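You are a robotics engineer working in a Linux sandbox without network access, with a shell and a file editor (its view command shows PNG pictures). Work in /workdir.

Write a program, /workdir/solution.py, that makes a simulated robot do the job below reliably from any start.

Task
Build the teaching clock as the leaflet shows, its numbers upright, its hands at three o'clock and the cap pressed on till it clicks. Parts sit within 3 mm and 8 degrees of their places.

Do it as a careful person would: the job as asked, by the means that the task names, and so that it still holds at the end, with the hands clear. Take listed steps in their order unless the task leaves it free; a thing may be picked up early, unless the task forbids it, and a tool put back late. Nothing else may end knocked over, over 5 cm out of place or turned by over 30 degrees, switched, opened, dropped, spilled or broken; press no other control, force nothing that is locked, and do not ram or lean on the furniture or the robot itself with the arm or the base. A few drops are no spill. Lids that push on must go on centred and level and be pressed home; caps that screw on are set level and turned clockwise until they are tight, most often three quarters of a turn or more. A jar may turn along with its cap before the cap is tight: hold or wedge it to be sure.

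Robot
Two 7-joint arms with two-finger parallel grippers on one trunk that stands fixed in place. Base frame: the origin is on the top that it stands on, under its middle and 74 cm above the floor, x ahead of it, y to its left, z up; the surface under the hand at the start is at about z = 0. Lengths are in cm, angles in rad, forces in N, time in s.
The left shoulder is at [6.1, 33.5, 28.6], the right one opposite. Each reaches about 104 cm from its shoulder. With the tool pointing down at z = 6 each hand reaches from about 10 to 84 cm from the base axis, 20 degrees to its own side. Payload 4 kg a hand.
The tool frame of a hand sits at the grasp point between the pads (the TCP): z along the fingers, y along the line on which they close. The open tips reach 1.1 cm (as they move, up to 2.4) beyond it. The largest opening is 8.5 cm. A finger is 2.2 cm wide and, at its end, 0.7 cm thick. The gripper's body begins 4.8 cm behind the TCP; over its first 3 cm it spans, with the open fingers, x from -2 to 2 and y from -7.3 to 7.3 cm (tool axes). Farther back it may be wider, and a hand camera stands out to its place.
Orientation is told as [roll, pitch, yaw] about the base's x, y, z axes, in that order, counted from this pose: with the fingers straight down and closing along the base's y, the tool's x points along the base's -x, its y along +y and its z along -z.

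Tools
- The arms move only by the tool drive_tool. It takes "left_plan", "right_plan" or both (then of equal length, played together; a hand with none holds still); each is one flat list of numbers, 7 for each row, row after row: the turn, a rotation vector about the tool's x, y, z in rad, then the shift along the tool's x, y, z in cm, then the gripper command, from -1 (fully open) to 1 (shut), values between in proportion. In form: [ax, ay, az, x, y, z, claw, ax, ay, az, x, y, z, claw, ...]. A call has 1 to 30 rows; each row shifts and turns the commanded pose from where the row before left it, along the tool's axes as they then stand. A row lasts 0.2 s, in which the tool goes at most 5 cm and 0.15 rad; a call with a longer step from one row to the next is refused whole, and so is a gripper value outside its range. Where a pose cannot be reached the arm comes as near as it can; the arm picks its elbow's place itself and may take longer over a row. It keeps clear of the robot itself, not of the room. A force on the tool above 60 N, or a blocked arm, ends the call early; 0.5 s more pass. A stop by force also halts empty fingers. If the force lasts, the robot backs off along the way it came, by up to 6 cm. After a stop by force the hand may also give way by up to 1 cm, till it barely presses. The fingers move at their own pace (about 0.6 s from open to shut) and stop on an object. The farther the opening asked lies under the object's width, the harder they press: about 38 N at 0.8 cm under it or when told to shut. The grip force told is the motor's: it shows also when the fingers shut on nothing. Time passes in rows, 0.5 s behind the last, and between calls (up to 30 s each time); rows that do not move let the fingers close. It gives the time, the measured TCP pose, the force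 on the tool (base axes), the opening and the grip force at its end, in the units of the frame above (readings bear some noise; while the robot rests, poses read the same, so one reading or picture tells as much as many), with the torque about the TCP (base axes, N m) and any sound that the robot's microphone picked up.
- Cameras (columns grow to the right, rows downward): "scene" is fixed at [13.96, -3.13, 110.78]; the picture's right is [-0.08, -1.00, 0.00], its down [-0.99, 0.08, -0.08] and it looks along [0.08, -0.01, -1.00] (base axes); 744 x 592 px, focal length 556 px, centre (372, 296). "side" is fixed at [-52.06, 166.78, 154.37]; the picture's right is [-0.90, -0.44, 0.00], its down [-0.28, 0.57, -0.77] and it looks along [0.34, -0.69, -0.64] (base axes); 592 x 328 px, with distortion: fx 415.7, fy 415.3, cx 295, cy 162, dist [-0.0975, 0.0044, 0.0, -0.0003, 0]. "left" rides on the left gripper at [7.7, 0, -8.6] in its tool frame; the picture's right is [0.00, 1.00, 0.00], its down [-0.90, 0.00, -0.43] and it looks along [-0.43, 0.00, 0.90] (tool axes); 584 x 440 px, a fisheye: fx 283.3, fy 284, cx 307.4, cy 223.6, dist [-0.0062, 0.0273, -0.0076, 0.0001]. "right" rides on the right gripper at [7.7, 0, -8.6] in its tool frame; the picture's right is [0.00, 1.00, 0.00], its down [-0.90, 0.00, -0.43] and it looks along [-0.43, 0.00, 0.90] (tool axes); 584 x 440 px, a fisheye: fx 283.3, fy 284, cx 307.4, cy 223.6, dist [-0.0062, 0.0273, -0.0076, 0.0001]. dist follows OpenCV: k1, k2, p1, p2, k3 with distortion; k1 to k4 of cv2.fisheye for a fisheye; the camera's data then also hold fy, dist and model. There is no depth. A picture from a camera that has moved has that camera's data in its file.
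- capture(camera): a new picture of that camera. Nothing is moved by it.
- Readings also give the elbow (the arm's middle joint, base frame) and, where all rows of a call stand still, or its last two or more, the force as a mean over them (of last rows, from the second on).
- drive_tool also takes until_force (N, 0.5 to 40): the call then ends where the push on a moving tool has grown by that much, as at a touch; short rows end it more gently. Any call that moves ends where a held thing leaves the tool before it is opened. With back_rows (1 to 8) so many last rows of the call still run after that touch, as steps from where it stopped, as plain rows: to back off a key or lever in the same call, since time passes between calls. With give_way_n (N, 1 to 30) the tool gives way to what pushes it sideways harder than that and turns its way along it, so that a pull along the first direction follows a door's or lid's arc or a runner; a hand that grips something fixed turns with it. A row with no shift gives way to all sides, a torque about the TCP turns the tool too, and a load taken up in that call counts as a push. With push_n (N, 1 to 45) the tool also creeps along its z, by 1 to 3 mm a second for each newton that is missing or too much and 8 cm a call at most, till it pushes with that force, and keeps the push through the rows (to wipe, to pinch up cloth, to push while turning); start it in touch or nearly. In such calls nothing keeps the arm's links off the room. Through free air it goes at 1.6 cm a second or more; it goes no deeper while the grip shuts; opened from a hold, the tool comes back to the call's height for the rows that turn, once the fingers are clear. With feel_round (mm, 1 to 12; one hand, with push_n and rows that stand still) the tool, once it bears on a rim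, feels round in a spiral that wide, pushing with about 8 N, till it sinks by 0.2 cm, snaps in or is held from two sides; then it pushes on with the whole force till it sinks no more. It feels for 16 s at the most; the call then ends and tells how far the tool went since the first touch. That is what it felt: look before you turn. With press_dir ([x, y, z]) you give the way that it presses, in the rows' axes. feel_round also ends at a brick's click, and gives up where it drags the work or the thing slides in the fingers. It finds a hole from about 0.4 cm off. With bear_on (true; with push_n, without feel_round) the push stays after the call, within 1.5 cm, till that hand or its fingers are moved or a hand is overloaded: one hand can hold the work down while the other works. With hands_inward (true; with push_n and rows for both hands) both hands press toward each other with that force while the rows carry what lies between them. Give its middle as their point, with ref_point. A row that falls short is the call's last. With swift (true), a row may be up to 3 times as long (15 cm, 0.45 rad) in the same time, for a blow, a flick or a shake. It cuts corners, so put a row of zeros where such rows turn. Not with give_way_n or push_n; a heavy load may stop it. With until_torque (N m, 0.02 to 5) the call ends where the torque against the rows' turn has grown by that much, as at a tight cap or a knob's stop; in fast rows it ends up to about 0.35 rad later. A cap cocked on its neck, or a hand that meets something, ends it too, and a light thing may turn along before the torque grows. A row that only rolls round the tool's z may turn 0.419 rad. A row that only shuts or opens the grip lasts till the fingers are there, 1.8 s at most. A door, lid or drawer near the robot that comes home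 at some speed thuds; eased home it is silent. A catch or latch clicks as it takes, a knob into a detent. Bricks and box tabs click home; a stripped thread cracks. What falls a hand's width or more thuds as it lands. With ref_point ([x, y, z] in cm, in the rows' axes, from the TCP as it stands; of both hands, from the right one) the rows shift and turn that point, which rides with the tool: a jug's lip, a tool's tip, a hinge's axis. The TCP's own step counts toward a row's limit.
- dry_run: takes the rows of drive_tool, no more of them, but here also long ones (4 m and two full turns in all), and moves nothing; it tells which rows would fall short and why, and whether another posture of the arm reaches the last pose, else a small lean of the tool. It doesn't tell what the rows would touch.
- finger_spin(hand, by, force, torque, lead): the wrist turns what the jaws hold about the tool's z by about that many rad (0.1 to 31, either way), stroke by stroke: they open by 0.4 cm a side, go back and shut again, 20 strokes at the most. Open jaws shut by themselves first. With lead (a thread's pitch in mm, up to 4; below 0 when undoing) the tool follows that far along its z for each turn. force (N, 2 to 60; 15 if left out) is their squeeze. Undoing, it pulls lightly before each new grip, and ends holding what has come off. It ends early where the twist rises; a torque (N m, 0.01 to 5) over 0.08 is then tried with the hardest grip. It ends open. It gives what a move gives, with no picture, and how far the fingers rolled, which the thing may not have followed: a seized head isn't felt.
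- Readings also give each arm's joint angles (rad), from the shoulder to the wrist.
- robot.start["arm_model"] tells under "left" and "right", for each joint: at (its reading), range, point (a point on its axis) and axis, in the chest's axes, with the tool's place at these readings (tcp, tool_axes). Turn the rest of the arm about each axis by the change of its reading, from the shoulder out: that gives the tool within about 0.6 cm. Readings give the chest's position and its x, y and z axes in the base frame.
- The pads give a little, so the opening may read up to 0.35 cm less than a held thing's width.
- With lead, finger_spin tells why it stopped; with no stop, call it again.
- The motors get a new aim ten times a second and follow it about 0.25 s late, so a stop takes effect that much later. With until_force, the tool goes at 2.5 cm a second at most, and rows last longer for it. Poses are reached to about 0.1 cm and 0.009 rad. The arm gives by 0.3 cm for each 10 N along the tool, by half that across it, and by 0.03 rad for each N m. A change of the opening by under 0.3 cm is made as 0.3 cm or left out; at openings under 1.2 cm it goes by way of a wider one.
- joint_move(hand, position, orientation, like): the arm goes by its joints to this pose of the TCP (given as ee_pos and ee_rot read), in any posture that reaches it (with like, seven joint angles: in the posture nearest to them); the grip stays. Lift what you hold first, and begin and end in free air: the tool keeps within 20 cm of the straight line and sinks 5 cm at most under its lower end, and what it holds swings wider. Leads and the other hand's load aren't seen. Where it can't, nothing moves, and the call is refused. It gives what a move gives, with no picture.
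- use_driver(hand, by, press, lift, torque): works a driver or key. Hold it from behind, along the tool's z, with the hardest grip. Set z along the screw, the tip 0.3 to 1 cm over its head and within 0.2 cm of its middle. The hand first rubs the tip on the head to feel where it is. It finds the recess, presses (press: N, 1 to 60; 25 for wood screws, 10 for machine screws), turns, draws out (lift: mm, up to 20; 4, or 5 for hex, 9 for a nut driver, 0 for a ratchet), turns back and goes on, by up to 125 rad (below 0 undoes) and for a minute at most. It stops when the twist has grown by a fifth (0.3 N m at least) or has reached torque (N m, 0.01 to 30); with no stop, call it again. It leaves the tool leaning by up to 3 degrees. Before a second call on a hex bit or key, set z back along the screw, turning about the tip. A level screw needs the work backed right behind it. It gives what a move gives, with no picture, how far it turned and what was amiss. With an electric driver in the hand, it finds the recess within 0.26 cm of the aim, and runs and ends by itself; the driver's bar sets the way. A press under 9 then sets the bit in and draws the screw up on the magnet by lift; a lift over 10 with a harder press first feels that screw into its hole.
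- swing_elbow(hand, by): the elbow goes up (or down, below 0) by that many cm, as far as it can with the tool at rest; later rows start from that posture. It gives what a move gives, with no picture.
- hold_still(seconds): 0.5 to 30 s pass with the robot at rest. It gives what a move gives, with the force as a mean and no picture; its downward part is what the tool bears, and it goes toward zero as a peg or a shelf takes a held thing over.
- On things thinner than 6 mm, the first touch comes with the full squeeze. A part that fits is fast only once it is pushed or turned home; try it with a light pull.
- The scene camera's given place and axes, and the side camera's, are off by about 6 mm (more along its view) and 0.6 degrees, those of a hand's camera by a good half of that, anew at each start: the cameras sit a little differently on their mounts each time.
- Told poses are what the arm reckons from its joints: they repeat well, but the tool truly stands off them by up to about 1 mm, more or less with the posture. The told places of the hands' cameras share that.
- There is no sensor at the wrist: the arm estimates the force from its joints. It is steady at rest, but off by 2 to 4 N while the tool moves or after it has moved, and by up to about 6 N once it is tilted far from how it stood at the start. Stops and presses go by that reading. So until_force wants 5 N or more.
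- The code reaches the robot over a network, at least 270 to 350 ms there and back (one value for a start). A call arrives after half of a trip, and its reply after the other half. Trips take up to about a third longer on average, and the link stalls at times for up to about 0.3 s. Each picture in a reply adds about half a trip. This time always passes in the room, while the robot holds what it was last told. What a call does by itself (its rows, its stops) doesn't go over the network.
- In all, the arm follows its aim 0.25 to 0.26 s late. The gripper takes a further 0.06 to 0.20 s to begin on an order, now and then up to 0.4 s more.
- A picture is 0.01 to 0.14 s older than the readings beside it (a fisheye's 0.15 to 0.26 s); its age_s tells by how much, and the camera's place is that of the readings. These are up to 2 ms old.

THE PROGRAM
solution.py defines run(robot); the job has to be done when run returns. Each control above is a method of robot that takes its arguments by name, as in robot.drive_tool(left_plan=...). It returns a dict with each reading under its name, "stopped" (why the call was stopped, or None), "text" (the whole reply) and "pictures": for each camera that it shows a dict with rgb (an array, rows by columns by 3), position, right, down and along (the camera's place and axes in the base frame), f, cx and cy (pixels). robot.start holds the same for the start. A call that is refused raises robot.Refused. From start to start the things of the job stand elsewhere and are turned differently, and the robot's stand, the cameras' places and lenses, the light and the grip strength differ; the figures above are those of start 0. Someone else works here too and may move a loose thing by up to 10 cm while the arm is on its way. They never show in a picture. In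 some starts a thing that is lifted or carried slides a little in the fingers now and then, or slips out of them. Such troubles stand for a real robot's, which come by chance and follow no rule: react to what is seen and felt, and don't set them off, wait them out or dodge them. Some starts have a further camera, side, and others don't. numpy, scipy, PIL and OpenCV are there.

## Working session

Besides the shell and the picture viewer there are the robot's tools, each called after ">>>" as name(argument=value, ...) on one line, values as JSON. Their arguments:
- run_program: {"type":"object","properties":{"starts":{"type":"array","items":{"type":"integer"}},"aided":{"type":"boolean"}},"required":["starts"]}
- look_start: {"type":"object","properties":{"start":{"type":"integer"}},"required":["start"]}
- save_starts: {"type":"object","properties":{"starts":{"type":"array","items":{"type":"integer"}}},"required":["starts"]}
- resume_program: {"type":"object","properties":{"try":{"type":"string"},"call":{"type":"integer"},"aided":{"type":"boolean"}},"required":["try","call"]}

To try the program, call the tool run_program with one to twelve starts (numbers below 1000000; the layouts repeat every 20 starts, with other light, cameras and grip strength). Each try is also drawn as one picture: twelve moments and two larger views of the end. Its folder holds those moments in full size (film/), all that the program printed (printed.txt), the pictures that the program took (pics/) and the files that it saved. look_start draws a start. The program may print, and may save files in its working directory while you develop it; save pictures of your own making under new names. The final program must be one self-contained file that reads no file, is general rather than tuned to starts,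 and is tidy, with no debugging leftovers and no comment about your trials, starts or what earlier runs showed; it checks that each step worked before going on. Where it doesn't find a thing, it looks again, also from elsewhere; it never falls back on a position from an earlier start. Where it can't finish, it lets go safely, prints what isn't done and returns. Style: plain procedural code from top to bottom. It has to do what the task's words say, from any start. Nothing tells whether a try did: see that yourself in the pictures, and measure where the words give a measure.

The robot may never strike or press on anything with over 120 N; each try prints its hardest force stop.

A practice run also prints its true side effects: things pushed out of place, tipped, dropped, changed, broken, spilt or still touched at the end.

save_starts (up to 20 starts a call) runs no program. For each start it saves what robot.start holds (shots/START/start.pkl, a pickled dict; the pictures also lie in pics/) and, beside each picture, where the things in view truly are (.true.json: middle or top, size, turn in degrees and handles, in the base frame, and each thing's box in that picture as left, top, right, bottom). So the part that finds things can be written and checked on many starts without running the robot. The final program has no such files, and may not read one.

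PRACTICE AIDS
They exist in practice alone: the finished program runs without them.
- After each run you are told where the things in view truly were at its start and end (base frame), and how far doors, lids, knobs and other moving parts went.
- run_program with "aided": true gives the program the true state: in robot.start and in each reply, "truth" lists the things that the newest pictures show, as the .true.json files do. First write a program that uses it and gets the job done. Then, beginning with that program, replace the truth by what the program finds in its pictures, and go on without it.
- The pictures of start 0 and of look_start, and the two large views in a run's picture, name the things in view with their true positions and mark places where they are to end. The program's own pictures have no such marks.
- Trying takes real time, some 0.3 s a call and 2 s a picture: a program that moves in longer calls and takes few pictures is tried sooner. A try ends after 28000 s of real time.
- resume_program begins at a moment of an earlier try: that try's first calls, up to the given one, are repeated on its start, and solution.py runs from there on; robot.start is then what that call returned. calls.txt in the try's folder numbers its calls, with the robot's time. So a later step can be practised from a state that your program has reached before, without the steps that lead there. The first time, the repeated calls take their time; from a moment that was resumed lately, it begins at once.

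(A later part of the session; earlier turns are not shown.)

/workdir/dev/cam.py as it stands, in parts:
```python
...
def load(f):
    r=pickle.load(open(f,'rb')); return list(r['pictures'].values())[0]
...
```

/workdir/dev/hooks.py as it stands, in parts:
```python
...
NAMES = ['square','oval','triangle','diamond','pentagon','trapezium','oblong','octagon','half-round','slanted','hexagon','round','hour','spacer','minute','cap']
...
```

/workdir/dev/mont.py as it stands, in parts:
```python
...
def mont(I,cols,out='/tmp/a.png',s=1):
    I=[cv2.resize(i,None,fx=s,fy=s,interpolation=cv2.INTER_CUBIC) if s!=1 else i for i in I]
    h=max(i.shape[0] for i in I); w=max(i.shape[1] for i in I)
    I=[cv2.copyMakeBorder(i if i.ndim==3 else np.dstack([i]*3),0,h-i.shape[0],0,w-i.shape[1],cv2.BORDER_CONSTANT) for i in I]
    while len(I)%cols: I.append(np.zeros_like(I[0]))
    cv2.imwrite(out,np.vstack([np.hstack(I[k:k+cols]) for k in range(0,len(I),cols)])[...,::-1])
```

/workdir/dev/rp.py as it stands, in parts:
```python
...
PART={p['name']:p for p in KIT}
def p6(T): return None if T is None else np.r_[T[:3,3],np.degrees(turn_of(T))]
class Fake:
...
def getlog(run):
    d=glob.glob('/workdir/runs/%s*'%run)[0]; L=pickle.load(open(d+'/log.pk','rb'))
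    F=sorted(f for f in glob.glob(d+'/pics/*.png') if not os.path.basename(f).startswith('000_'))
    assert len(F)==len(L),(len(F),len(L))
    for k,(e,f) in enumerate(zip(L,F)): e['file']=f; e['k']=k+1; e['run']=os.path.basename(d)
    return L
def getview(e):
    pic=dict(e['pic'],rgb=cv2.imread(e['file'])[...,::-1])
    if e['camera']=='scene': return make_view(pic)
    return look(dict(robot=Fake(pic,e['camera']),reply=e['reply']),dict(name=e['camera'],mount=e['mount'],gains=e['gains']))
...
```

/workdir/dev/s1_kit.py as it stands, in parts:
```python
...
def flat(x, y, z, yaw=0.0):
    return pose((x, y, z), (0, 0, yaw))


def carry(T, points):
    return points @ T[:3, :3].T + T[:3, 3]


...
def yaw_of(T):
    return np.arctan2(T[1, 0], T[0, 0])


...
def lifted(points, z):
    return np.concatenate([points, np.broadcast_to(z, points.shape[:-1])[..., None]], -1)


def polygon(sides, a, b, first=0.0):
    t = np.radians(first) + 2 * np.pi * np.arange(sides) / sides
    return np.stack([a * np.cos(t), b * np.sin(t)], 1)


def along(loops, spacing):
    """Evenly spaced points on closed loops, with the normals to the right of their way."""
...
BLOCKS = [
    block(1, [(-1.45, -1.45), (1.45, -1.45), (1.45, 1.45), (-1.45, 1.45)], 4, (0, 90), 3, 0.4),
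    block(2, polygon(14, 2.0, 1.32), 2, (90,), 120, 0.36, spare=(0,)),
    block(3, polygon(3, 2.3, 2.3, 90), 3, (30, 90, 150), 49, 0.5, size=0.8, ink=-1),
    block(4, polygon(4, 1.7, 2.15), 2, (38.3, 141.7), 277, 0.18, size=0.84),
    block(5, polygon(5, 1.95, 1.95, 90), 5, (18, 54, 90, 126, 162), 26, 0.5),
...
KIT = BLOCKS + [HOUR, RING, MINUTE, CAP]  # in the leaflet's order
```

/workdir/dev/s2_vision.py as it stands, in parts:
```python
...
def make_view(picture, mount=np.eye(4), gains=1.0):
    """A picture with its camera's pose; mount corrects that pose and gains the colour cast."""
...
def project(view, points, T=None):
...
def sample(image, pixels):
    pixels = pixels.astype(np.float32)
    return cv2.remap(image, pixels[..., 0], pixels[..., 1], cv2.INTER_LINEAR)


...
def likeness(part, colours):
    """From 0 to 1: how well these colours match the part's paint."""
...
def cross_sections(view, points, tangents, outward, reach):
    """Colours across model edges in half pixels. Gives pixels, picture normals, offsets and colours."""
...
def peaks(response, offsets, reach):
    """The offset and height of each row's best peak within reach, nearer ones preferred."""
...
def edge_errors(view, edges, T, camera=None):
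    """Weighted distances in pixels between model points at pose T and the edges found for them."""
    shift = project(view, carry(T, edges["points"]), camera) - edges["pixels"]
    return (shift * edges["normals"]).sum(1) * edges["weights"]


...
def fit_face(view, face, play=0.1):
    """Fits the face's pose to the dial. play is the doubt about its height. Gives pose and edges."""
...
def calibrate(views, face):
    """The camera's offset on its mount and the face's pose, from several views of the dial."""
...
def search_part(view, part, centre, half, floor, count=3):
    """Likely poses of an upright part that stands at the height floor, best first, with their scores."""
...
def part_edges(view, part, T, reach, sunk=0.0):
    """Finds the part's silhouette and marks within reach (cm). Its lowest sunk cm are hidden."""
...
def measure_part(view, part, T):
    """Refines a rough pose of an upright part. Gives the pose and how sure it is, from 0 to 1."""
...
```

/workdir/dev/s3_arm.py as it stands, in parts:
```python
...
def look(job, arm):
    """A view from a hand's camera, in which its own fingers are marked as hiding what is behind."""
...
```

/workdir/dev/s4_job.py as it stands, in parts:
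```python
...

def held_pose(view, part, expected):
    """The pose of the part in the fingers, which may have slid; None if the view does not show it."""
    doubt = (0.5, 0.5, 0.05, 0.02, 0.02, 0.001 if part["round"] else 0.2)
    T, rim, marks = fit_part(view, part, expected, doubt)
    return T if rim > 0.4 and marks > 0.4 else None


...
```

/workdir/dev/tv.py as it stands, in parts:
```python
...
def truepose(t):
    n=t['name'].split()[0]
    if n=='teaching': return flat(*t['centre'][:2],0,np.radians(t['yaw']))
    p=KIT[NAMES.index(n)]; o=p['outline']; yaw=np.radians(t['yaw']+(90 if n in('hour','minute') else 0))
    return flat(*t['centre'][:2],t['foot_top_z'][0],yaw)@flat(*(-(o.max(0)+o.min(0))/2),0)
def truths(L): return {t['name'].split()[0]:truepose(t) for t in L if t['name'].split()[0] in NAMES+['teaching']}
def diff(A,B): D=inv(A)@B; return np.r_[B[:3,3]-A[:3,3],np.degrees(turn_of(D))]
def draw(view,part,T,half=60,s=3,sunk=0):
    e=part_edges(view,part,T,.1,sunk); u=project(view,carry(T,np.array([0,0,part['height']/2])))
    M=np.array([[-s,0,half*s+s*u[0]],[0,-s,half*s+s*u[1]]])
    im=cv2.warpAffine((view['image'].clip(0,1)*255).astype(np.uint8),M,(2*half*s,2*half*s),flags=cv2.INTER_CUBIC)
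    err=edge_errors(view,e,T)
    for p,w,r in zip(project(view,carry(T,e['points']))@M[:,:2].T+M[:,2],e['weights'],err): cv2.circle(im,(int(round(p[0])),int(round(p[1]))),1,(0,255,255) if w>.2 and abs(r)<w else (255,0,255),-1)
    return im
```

View /tmp/a.png

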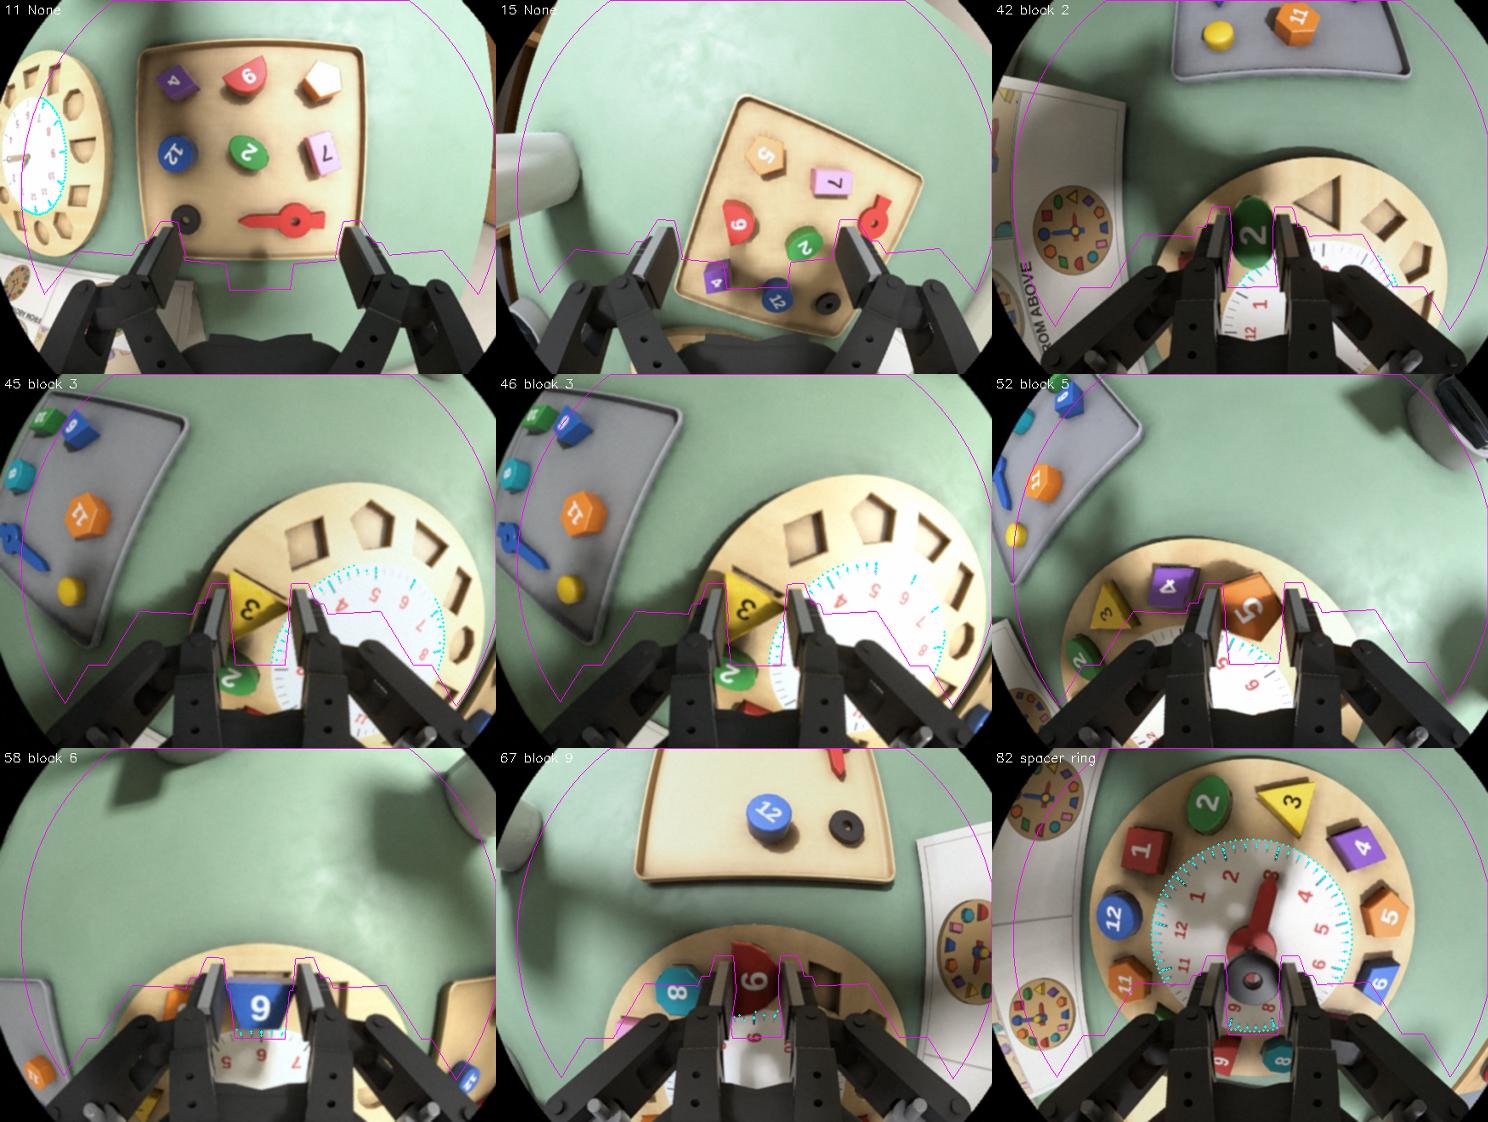

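```bash
cd /workdir; cat > /tmp/t5.py <<'E'
exec(open('/workdir/dev/rp.py').read())
L=getlog('007')
I=[]
for e in L:
    if 'insert' in e['who']:
        v=getview(e); part=PART[e['part']]; n=NAMES[[p['name'] for p in KIT].index(e['part'])]
        who,_,start,r=[f for f in e['fits'] if f[0]=='held_pose'][0]
        t=[t for t in e['truth'] if t['name'].split()[0]==n]
        if t: print(n,t[0]['tilt'],diff(truepose(t[0]),start)[[0,1,2,5]],diff(truepose(t[0]),r[0]))
        I.append(draw(v,part,r[0],half=60,s=3))
mont(I[:3]+I[4:],4)
E
python3 /tmp/t5.py
```

```text
square 2 [-0.15   0.105  0.38   0.299] [-0.122  0.041  0.363  0.786 -0.61   0.828]
oval 0 [-0.018 -0.089 -0.03  -0.447] [-0.057  0.02  -0.043  0.3   -0.043 -0.223]
triangle 0 [ 0.031  0.027 -0.062  0.261] [-0.157  0.043 -0.052 -4.19  -0.344  0.577]
triangle 4 [-0.051  0.065  0.078  0.054] [ 0.002  0.063  0.072  1.247 -0.01   0.835]
diamond 0 [-0.018  0.027 -0.086  0.18 ] [ 0.018  0.039 -0.091 -0.722  0.728  0.131]
pentagon 0 [-0.075  0.073 -0.018  0.052] [-0.111  0.003 -0.009 -2.281 -0.92   0.313]
trapezium 0 [-0.087  0.062 -0.051  0.997] [-0.086  0.074 -0.059 -0.628 -0.6    0.473]
oblong 0 [ 0.031 -0.043 -0.032 -0.078] [-0.001 -0.001 -0.038 -0.128 -0.239  0.   ]
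octagon 0 [-0.029  0.04  -0.008  0.715] [-0.013  0.061 -0.015 -0.62  -0.481  0.213]
half-round 0 [-0.101 -0.045  0.002  0.23 ] [-0.052  0.014 -0.013 -0.238  0.71   0.331]
slanted 0 [-0.001 -0.059  0.107 -0.639] [ 0.014  0.025  0.088  0.387 -0.127 -0.147]
hexagon 0 [ 0.026 -0.002 -0.019  0.144] [ 0.073  0.067  0.011 -0.875  2.014 -0.194]
round 1 [-0.027 -0.012 -0.02   0.148] [0.018 0.01  0.015 0.201 0.48  0.107]
hour 0 [ 0.002 -0.045 -0.02  -0.006] [-0.035  0.022 -0.025  0.013  0.414  0.045]
spacer 0 [-0.096  0.01  -0.07  90.   ] [-0.124  0.005 -0.062 -0.235 -0.231 90.   ]
minute 2 [0.037 0.001 0.29  3.076] [-0.013 -0.022  0.316  0.256  1.552 -0.156]
minute 1 [-0.042 -0.03   0.062  0.276] [-0.041 -0.032  0.069  0.422  0.908  0.103]
```

View /tmp/a.png

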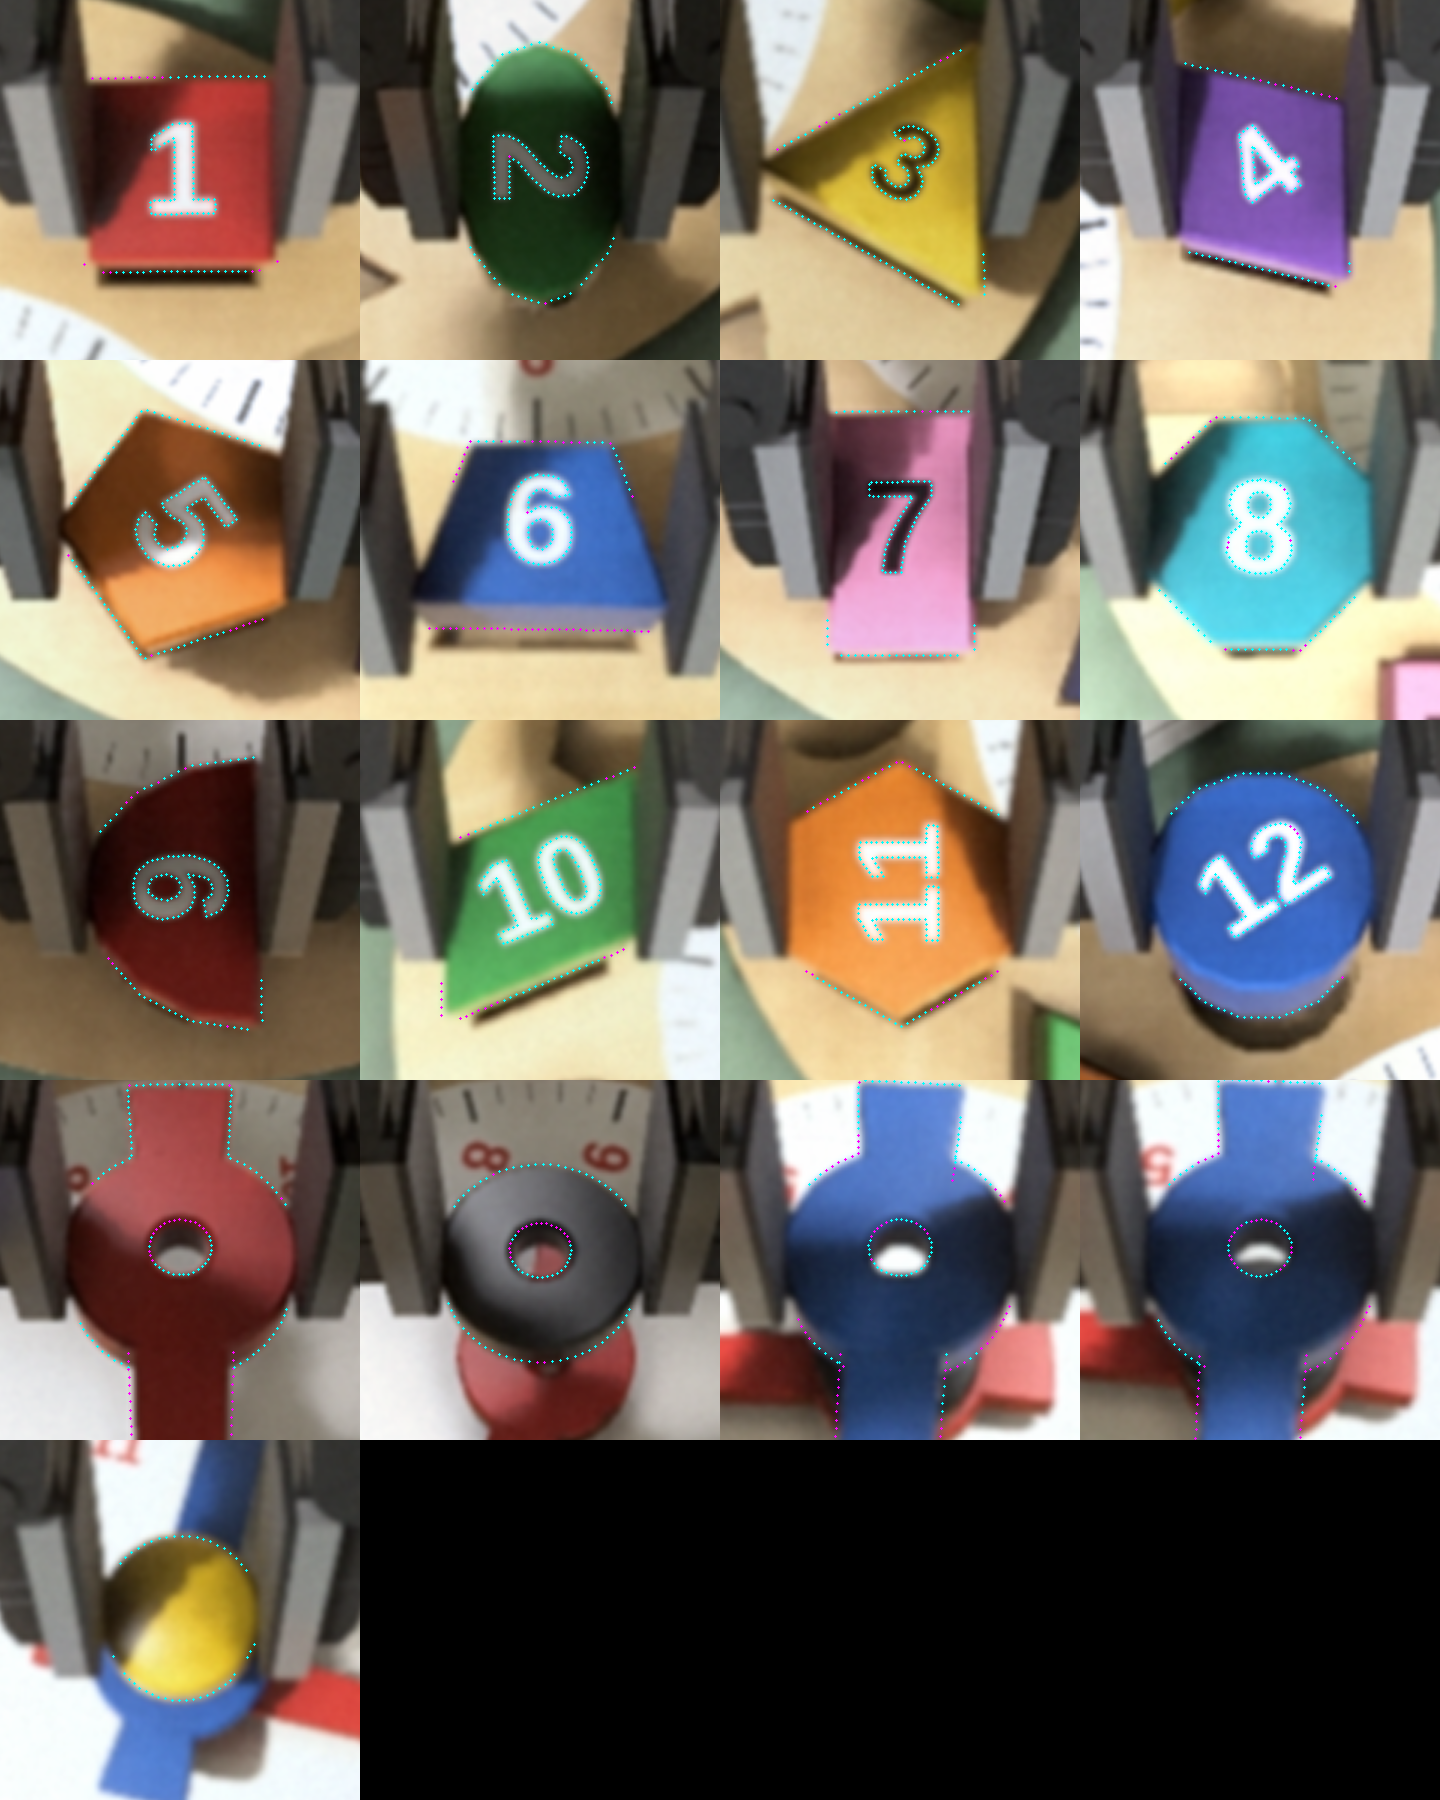

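```bash
cd /workdir; cat > /tmp/t6.py <<'E'
exec(open('/workdir/dev/rp.py').read())
L=getlog('007')
R=[]
for e in L:
    if e['camera']=='scene' or e['face'] is None or e['k']<10: continue
    v=getview(e)
    if norm(v['T'][:2,3]-e['face'][:2,3])>20: continue
    f,ed=fit_face(v,e['face'])
    if len(ed['points'])<100: continue
    rim=polygon(360,1,1); P=carry(f,lifted(rim*14,2.0)); out=lifted(rim,0.)@f[:3,:3].T
    px,n,off,col,free=cross_sections(v,P,np.cross(out,f[:3,2]),out,5)
    tones=col+1.5*(col-col.mean(2,keepdims=True)); o,h=peaks(norm(np.gradient(tones,axis=1),axis=2),off,5)
    sc=((project(v,P+.01*out)-px)*n).sum(1)/.01
    d=v['T'][:3,3]-P; lean=np.arctan2((d*out).sum(1),d[:,2])
    g=free&(h>.03); R.append(np.c_[lean,o/sc,np.arange(360),sc][g])
R=np.vstack(R)
for a in np.arange(-1,.6,.1):
    m=(R[:,0]>a)&(R[:,0]<a+.1)
    if m.sum()>10: print(round(a+.05,2),m.sum(),np.percentile(R[m,1],[15,50,85]))
m=R[:,0]<0
z=np.array([np.median(R[m&(R[:,2]==k),1]) for k in range(360)]); z=np.nan_to_num(z-np.nanmedian(z)); F=abs(np.fft.rfft(z))/180; print(np.argsort(-F)[:6],np.sort(F)[::-1][:6])
E
python3 /tmp/t6.py 2>/dev/null
```

```text
-0.95 356 [-0.148 -0.094 -0.048]
-0.85 494 [-0.188 -0.108 -0.067]
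-0.75 643 [-0.122 -0.084 -0.053]
-0.65 881 [-0.105 -0.073 -0.049]
-0.55 923 [-0.083 -0.066 -0.048]
-0.45 726 [-0.076 -0.063 -0.043]
-0.35 375 [-0.069 -0.043 -0.029]
-0.25 249 [-0.078 -0.06  -0.035]
-0.15 233 [-0.06  -0.045 -0.031]
-0.05 24 [-0.028 -0.017 -0.01 ]
0.05 36 [-0.01   0.003  0.016]
0.15 31 [-0.025 -0.01   0.002]
[  1  72   3   2   8 144] [0.016 0.005 0.003 0.003 0.002 0.001]
```

```bash
cd /workdir; cat > /tmp/t7.py <<'E'
exec(open('/workdir/dev/rp.py').read())
L=getlog('007')
part=PART['block 5']; T0=L[-1]['poses']['block 5']; T0=flat(30.97,43.45,.4,np.radians(-105))
I=[]
for e in L[:46]:
    v=getview(e); u=project(v,T0[:3,3]+[0,0,2.4])
    if not(20<u[0]<564 and 20<u[1]<420) or e['camera']=='right': continue
    col=sample(v['image'],project(v,carry(T0,lifted(polygon(12,1.2,1.2),2.4)))[None])
    hsv=np.median(cv2.cvtColor(col,cv2.COLOR_RGB2HSV)[0],0)
    f=search_part(v,part,T0[:2,3],10,.4); T,q=measure_part(v,part,T0)
    print(e['k'],e['camera'],hsv,likeness(part,col).mean().round(2),[(p6(T)[[0,1,5]],round(float(s),2)) for T,s in f],round(q,2),diff(T0,T))
    I.append(draw(v,part,T,half=30,s=4))
mont(I,5)
E
python3 /tmp/t7.py
```

```text
4 left [34.806  0.278  0.85 ] 0.05 [] 0.67 [ -0.076  -0.732  -0.028   0.003   0.    -41.43 ]
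11 left [92.957  0.017  0.998] 0.0 [(array([  31.97 ,   35.825, -146.667]), 0.3), (array([32.345, 42.325, 40.   ]), 0.29)] 0.5 [ 0.015 -0.065  0.022 -0.001 -0.001  0.694]
14 scene [25.911  0.528  0.778] 0.7 [(array([  29.845,   44.325, -106.667]), 0.66)] -0.14 [  0.104   0.208   0.004   0.004   0.01  157.168]
15 left [36.078  0.358  0.948] 0.03 [] 0.98 [-0.028 -0.079  0.122 -0.008 -0.004  0.361]
28 left [41.943  0.342  0.948] 0.0 [(array([31.595, 40.95 , 33.333]), 0.36), (array([ 31.97 ,  33.7  , -93.333]), 0.29), (array([30.97 , 42.325, 13.333]), 0.25)] 0.57 [ 0.059 -0.138  0.063  0.002  0.004 -0.515]
32 left [78.741  0.04   0.969] 0.0 [(array([  32.22 ,   42.2  , -113.333]), 0.3), (array([  31.97 ,   35.7  , -146.667]), 0.26)] 0.66 [ 0.027 -0.082  0.03  -0.006 -0.007  0.939]
33 left [39.028  0.27   0.948] 0.0 [(array([33.72 , 42.325, 40.   ]), 0.36)] 0.59 [ 0.044 -0.034  0.037 -0.026 -0.005  2.014]
34 left [98.079  0.139  0.204] 0.06 [] 0.23 [ -0.036  -0.113  -0.001  -0.      0.001 143.427]
35 left [35.282  0.472  0.948] 0.51 [(array([ 31.72 ,  44.2  , -26.667]), 0.3)] 0.55 [-0.014 -0.077  0.036  0.035 -0.015  0.078]
37 left [31.159  0.599  0.948] 0.97 [(array([  30.97 ,   43.45 , -106.667]), 0.66), (array([ 29.72 ,  44.325, 106.667]), 0.29)] 0.96 [-0.069  0.079  0.11  -0.073  0.037  0.185]
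41 left [25.509  0.401  0.949] 0.37 [] 0.71 [ 0.025 -0.101  0.067 -0.019  0.007  0.131]
```

View /tmp/a.png

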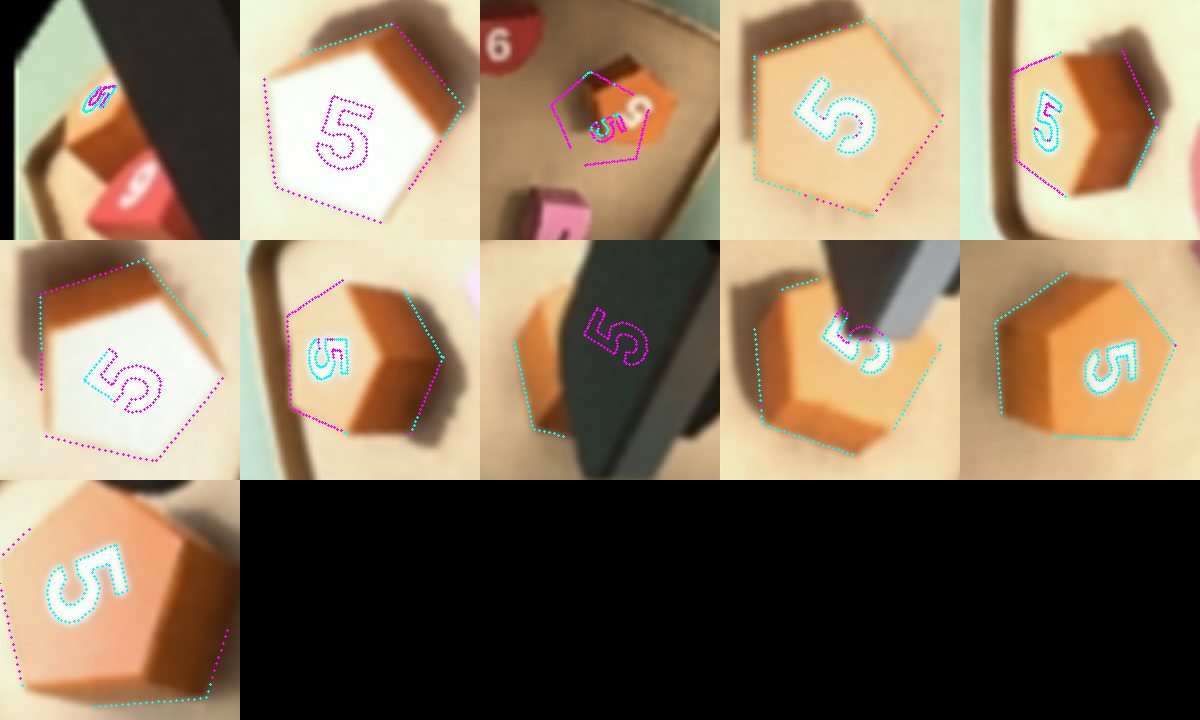

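```bash
cd /workdir; cat > dev/data.py <<'E'
# standing-part samples: (view, part, true pose)
def samples(runs=('007',),old=True,near=16):
    S=[]
    if old:
      for run in ('005_start16','005_start17'):
        d='/workdir/runs/%s/'%run; ld=lambda f: pickle.load(open(d+f+'.pkl','rb'))
        for h in ('left','right'):
            P=[ld(f'face_{h}{k}') for k in (0,2,3,4)]; face=truths(P[0]['truth'])['teaching']
            m,f=calibrate([make_view(p['pictures'][h]) for p in P],face)
            for n in NAMES:
                for kind in ('top_','obl_'):
                    p=ld(kind+n)
                    if h not in p['pictures']: continue
                    v=look(dict(robot=Fake(p['pictures'][h],h),reply=p['last']),dict(name=h,mount=m,gains=1.0))
                    for n2,T in truths(p['truth']).items():
                        if n2!='teaching': S.append((v,KIT[NAMES.index(n2)],T))
    for run in runs:
        for e in getlog(run):
            if e['camera']=='scene' or not e['truth'] or not ('pick' in e['who'] or 'locate' in e['who']) : continue
            v=getview(e)
            for t in e['truth']:
                n2=t['name'].split()[0]
                if n2 in NAMES and t['tilt']==0 and t['foot_top_z'][0]<.5: S.append((v,KIT[NAMES.index(n2)],truepose(t)))
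    out=[]
    for v,p,T in S:
        c=carry(T,np.array([0,0,p['height']])); d=v['T'][:3,3]-c
        if norm(d)<near and d[2]>.75*norm(d) and sample(v['free'],project(v,carry(T,lifted(p['outline'],p['height'])))[None]).mean()>.7: out.append((v,p,T))
    return out
E
cat > /tmp/t8.py <<'E'
exec(open('/workdir/dev/rp.py').read()); exec(open('/workdir/dev/data.py').read())
S=samples(); print(len(S))
R=[];G={}
for v,p,T in S:
    if not p['ink']: continue
    T1,q=measure_part(v,p,T)
    if q<.9: continue
    ray=carry(T1,np.array([0,0,2.4]))-v['T'][:3,3]; T=flat(*(T1[:3,3]+ray/ray[2]*(.4-T1[2,3])),yaw_of(T1))
    e=part_edges(v,p,T,.15); e={k:x[e['is_mark']] for k,x in e.items()}
    def err(x):
        e2=dict(e,points=e['points']*[1+x[3],1+x[4],1]); return edge_errors(v,e2,T@flat(x[0],x[1],0,x[2]))+x[5]*e['weights']
    x=least_squares(err,np.zeros(6),loss='cauchy',f_scale=.5).x; T=T@flat(x[0],x[1],0,x[2])
    rim,o2=along([p['outline']],.12); out=lifted(o2,0.)@T[:3,:3].T; rows=[]
    for z in (2.4,0.):
        P=carry(T,lifted(rim,z)); px,n,off,col,free=cross_sections(v,P,np.cross(out,T[:3,2]),out,4)
        tones=col+1.5*(col-col.mean(2,keepdims=True)); o,h=peaks(norm(np.gradient(tones,axis=1),axis=2),off,4)
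        sc=((project(v,P+.01*out)-px)*n).sum(1)/.01
        d=v['T'][:3,3]-P; lean=np.arctan2((d*out).sum(1),d[:,2]); g=free&(h>.012)
        R.append(np.c_[np.full(len(o),z),lean,o/sc,h,g][free])
        if z: rows=np.c_[o2,lean,o/sc,rim][g&(h>.02)]
    G.setdefault(p['name'],[]).append((x,rows))
R=np.vstack(R)
for z in (2.4,0):
  for a in np.arange(-.8 if z else 0,.8,.1):
    m=(R[:,0]==z)&(R[:,1]>a)&(R[:,1]<a+.1); g=m&(R[:,4]>0)
    if g.sum()>10: print(z,round(a+.05,2),m.sum(),round(g.sum()/m.sum(),2),np.percentile(R[g,2],[15,50,85]),np.median(R[m,3]).round(3))
for k in [b['name'] for b in BLOCKS]:
    X=np.array([g[0] for g in G[k]]); r=np.vstack([g[1] for g in G[k]]); r=r[r[:,2]<0.05]
    y=r[:,3]+.03-.05*np.tan(r[:,2]); f=least_squares(lambda x:r[:,:2]@x[:2]+x[2]+x[3]*(r[:,4]*r[:,1]-r[:,5]*r[:,0])-y,np.zeros(4),loss='cauchy',f_scale=.02)
    print(k,len(X),'scale',np.median(X[:,3:],0),'sd',X[:,3:5].std(0),'outline shift/grow/turn',f.x,np.median(abs(f.fun)).round(3))
E
python3 /tmp/t8.py
```

```text
168
2.4 -0.75 60 1.0 [-0.148 -0.108 -0.087] 0.095
2.4 -0.65 573 1.0 [-0.131 -0.11  -0.091] 0.117
2.4 -0.55 527 1.0 [-0.113 -0.09  -0.072] 0.112
2.4 -0.45 304 1.0 [-0.098 -0.077 -0.055] 0.109
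2.4 -0.35 1095 1.0 [-0.077 -0.055 -0.035] 0.114
2.4 -0.25 1618 1.0 [-0.065 -0.041 -0.023] 0.122
2.4 -0.15 2275 1.0 [-0.057 -0.033 -0.01 ] 0.118
2.4 -0.05 1581 1.0 [-0.037 -0.018  0.003] 0.115
2.4 0.05 1128 1.0 [-0.02   0.012  0.044] 0.107
2.4 0.15 992 1.0 [-0.014  0.02   0.043] 0.074
2.4 0.25 498 1.0 [-0.077  0.015  0.053] 0.089
2.4 0.35 423 1.0 [-0.076  0.032  0.061] 0.078
2.4 0.45 512 1.0 [-0.056  0.05   0.072] 0.068
2.4 0.55 65 1.0 [0.071 0.084 0.098] 0.087
0 0.05 1354 0.99 [-0.146 -0.044 -0.001] 0.077
0 0.15 929 0.99 [-0.038 -0.011  0.011] 0.05
0 0.25 612 1.0 [-0.041 -0.02   0.004] 0.054
0 0.35 664 1.0 [-0.061 -0.036 -0.007] 0.074
0 0.45 93 1.0 [-0.052 -0.027 -0.012] 0.092
block 1 10 scale [-0.01   0.014  0.429] sd [0.015 0.003] outline shift/grow/turn [ 0.006 -0.006  0.004 -0.003] 0.015
block 2 11 scale [ 0.021 -0.003  0.322] sd [0.004 0.004] outline shift/grow/turn [ 0.    -0.009 -0.004  0.001] 0.015
block 3 13 scale [ 0.022  0.003 -0.073] sd [0.016 0.003] outline shift/grow/turn [-0.    -0.026  0.001 -0.009] 0.012
block 4 7 scale [0.04  0.012 0.172] sd [0.013 0.011] outline shift/grow/turn [-0.007  0.004  0.002 -0.002] 0.01
block 5 7 scale [0.025 0.002 0.337] sd [0.007 0.003] outline shift/grow/turn [ 0.004 -0.025  0.025 -0.007] 0.013
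block 6 14 scale [ 0.017 -0.006  0.282] sd [0.009 0.003] outline shift/grow/turn [-0.005 -0.025 -0.003 -0.009] 0.014
block 7 7 scale [ 0.035  0.018 -0.269] sd [0.015 0.004] outline shift/grow/turn [-0.008 -0.013  0.006  0.004] 0.014
block 8 11 scale [ 0.02  -0.012  0.331] sd [0.007 0.004] outline shift/grow/turn [ 0.003 -0.037 -0.007 -0.003] 0.014
block 9 14 scale [ 0.015 -0.011  0.317] sd [0.006 0.004] outline shift/grow/turn [-0.012 -0.004  0.004  0.009] 0.017
block 10 9 scale [0.013 0.013 0.343] sd [0.004 0.004] outline shift/grow/turn [-0.008 -0.009  0.003  0.004] 0.011
block 11 11 scale [0.013 0.006 0.389] sd [0.005 0.005] outline shift/grow/turn [ 0.012 -0.025  0.003  0.002] 0.013
block 12 9 scale [0.029 0.013 0.251] sd [0.003 0.003] outline shift/grow/turn [-0.002  0.     0.009 -0.003] 0.01
```

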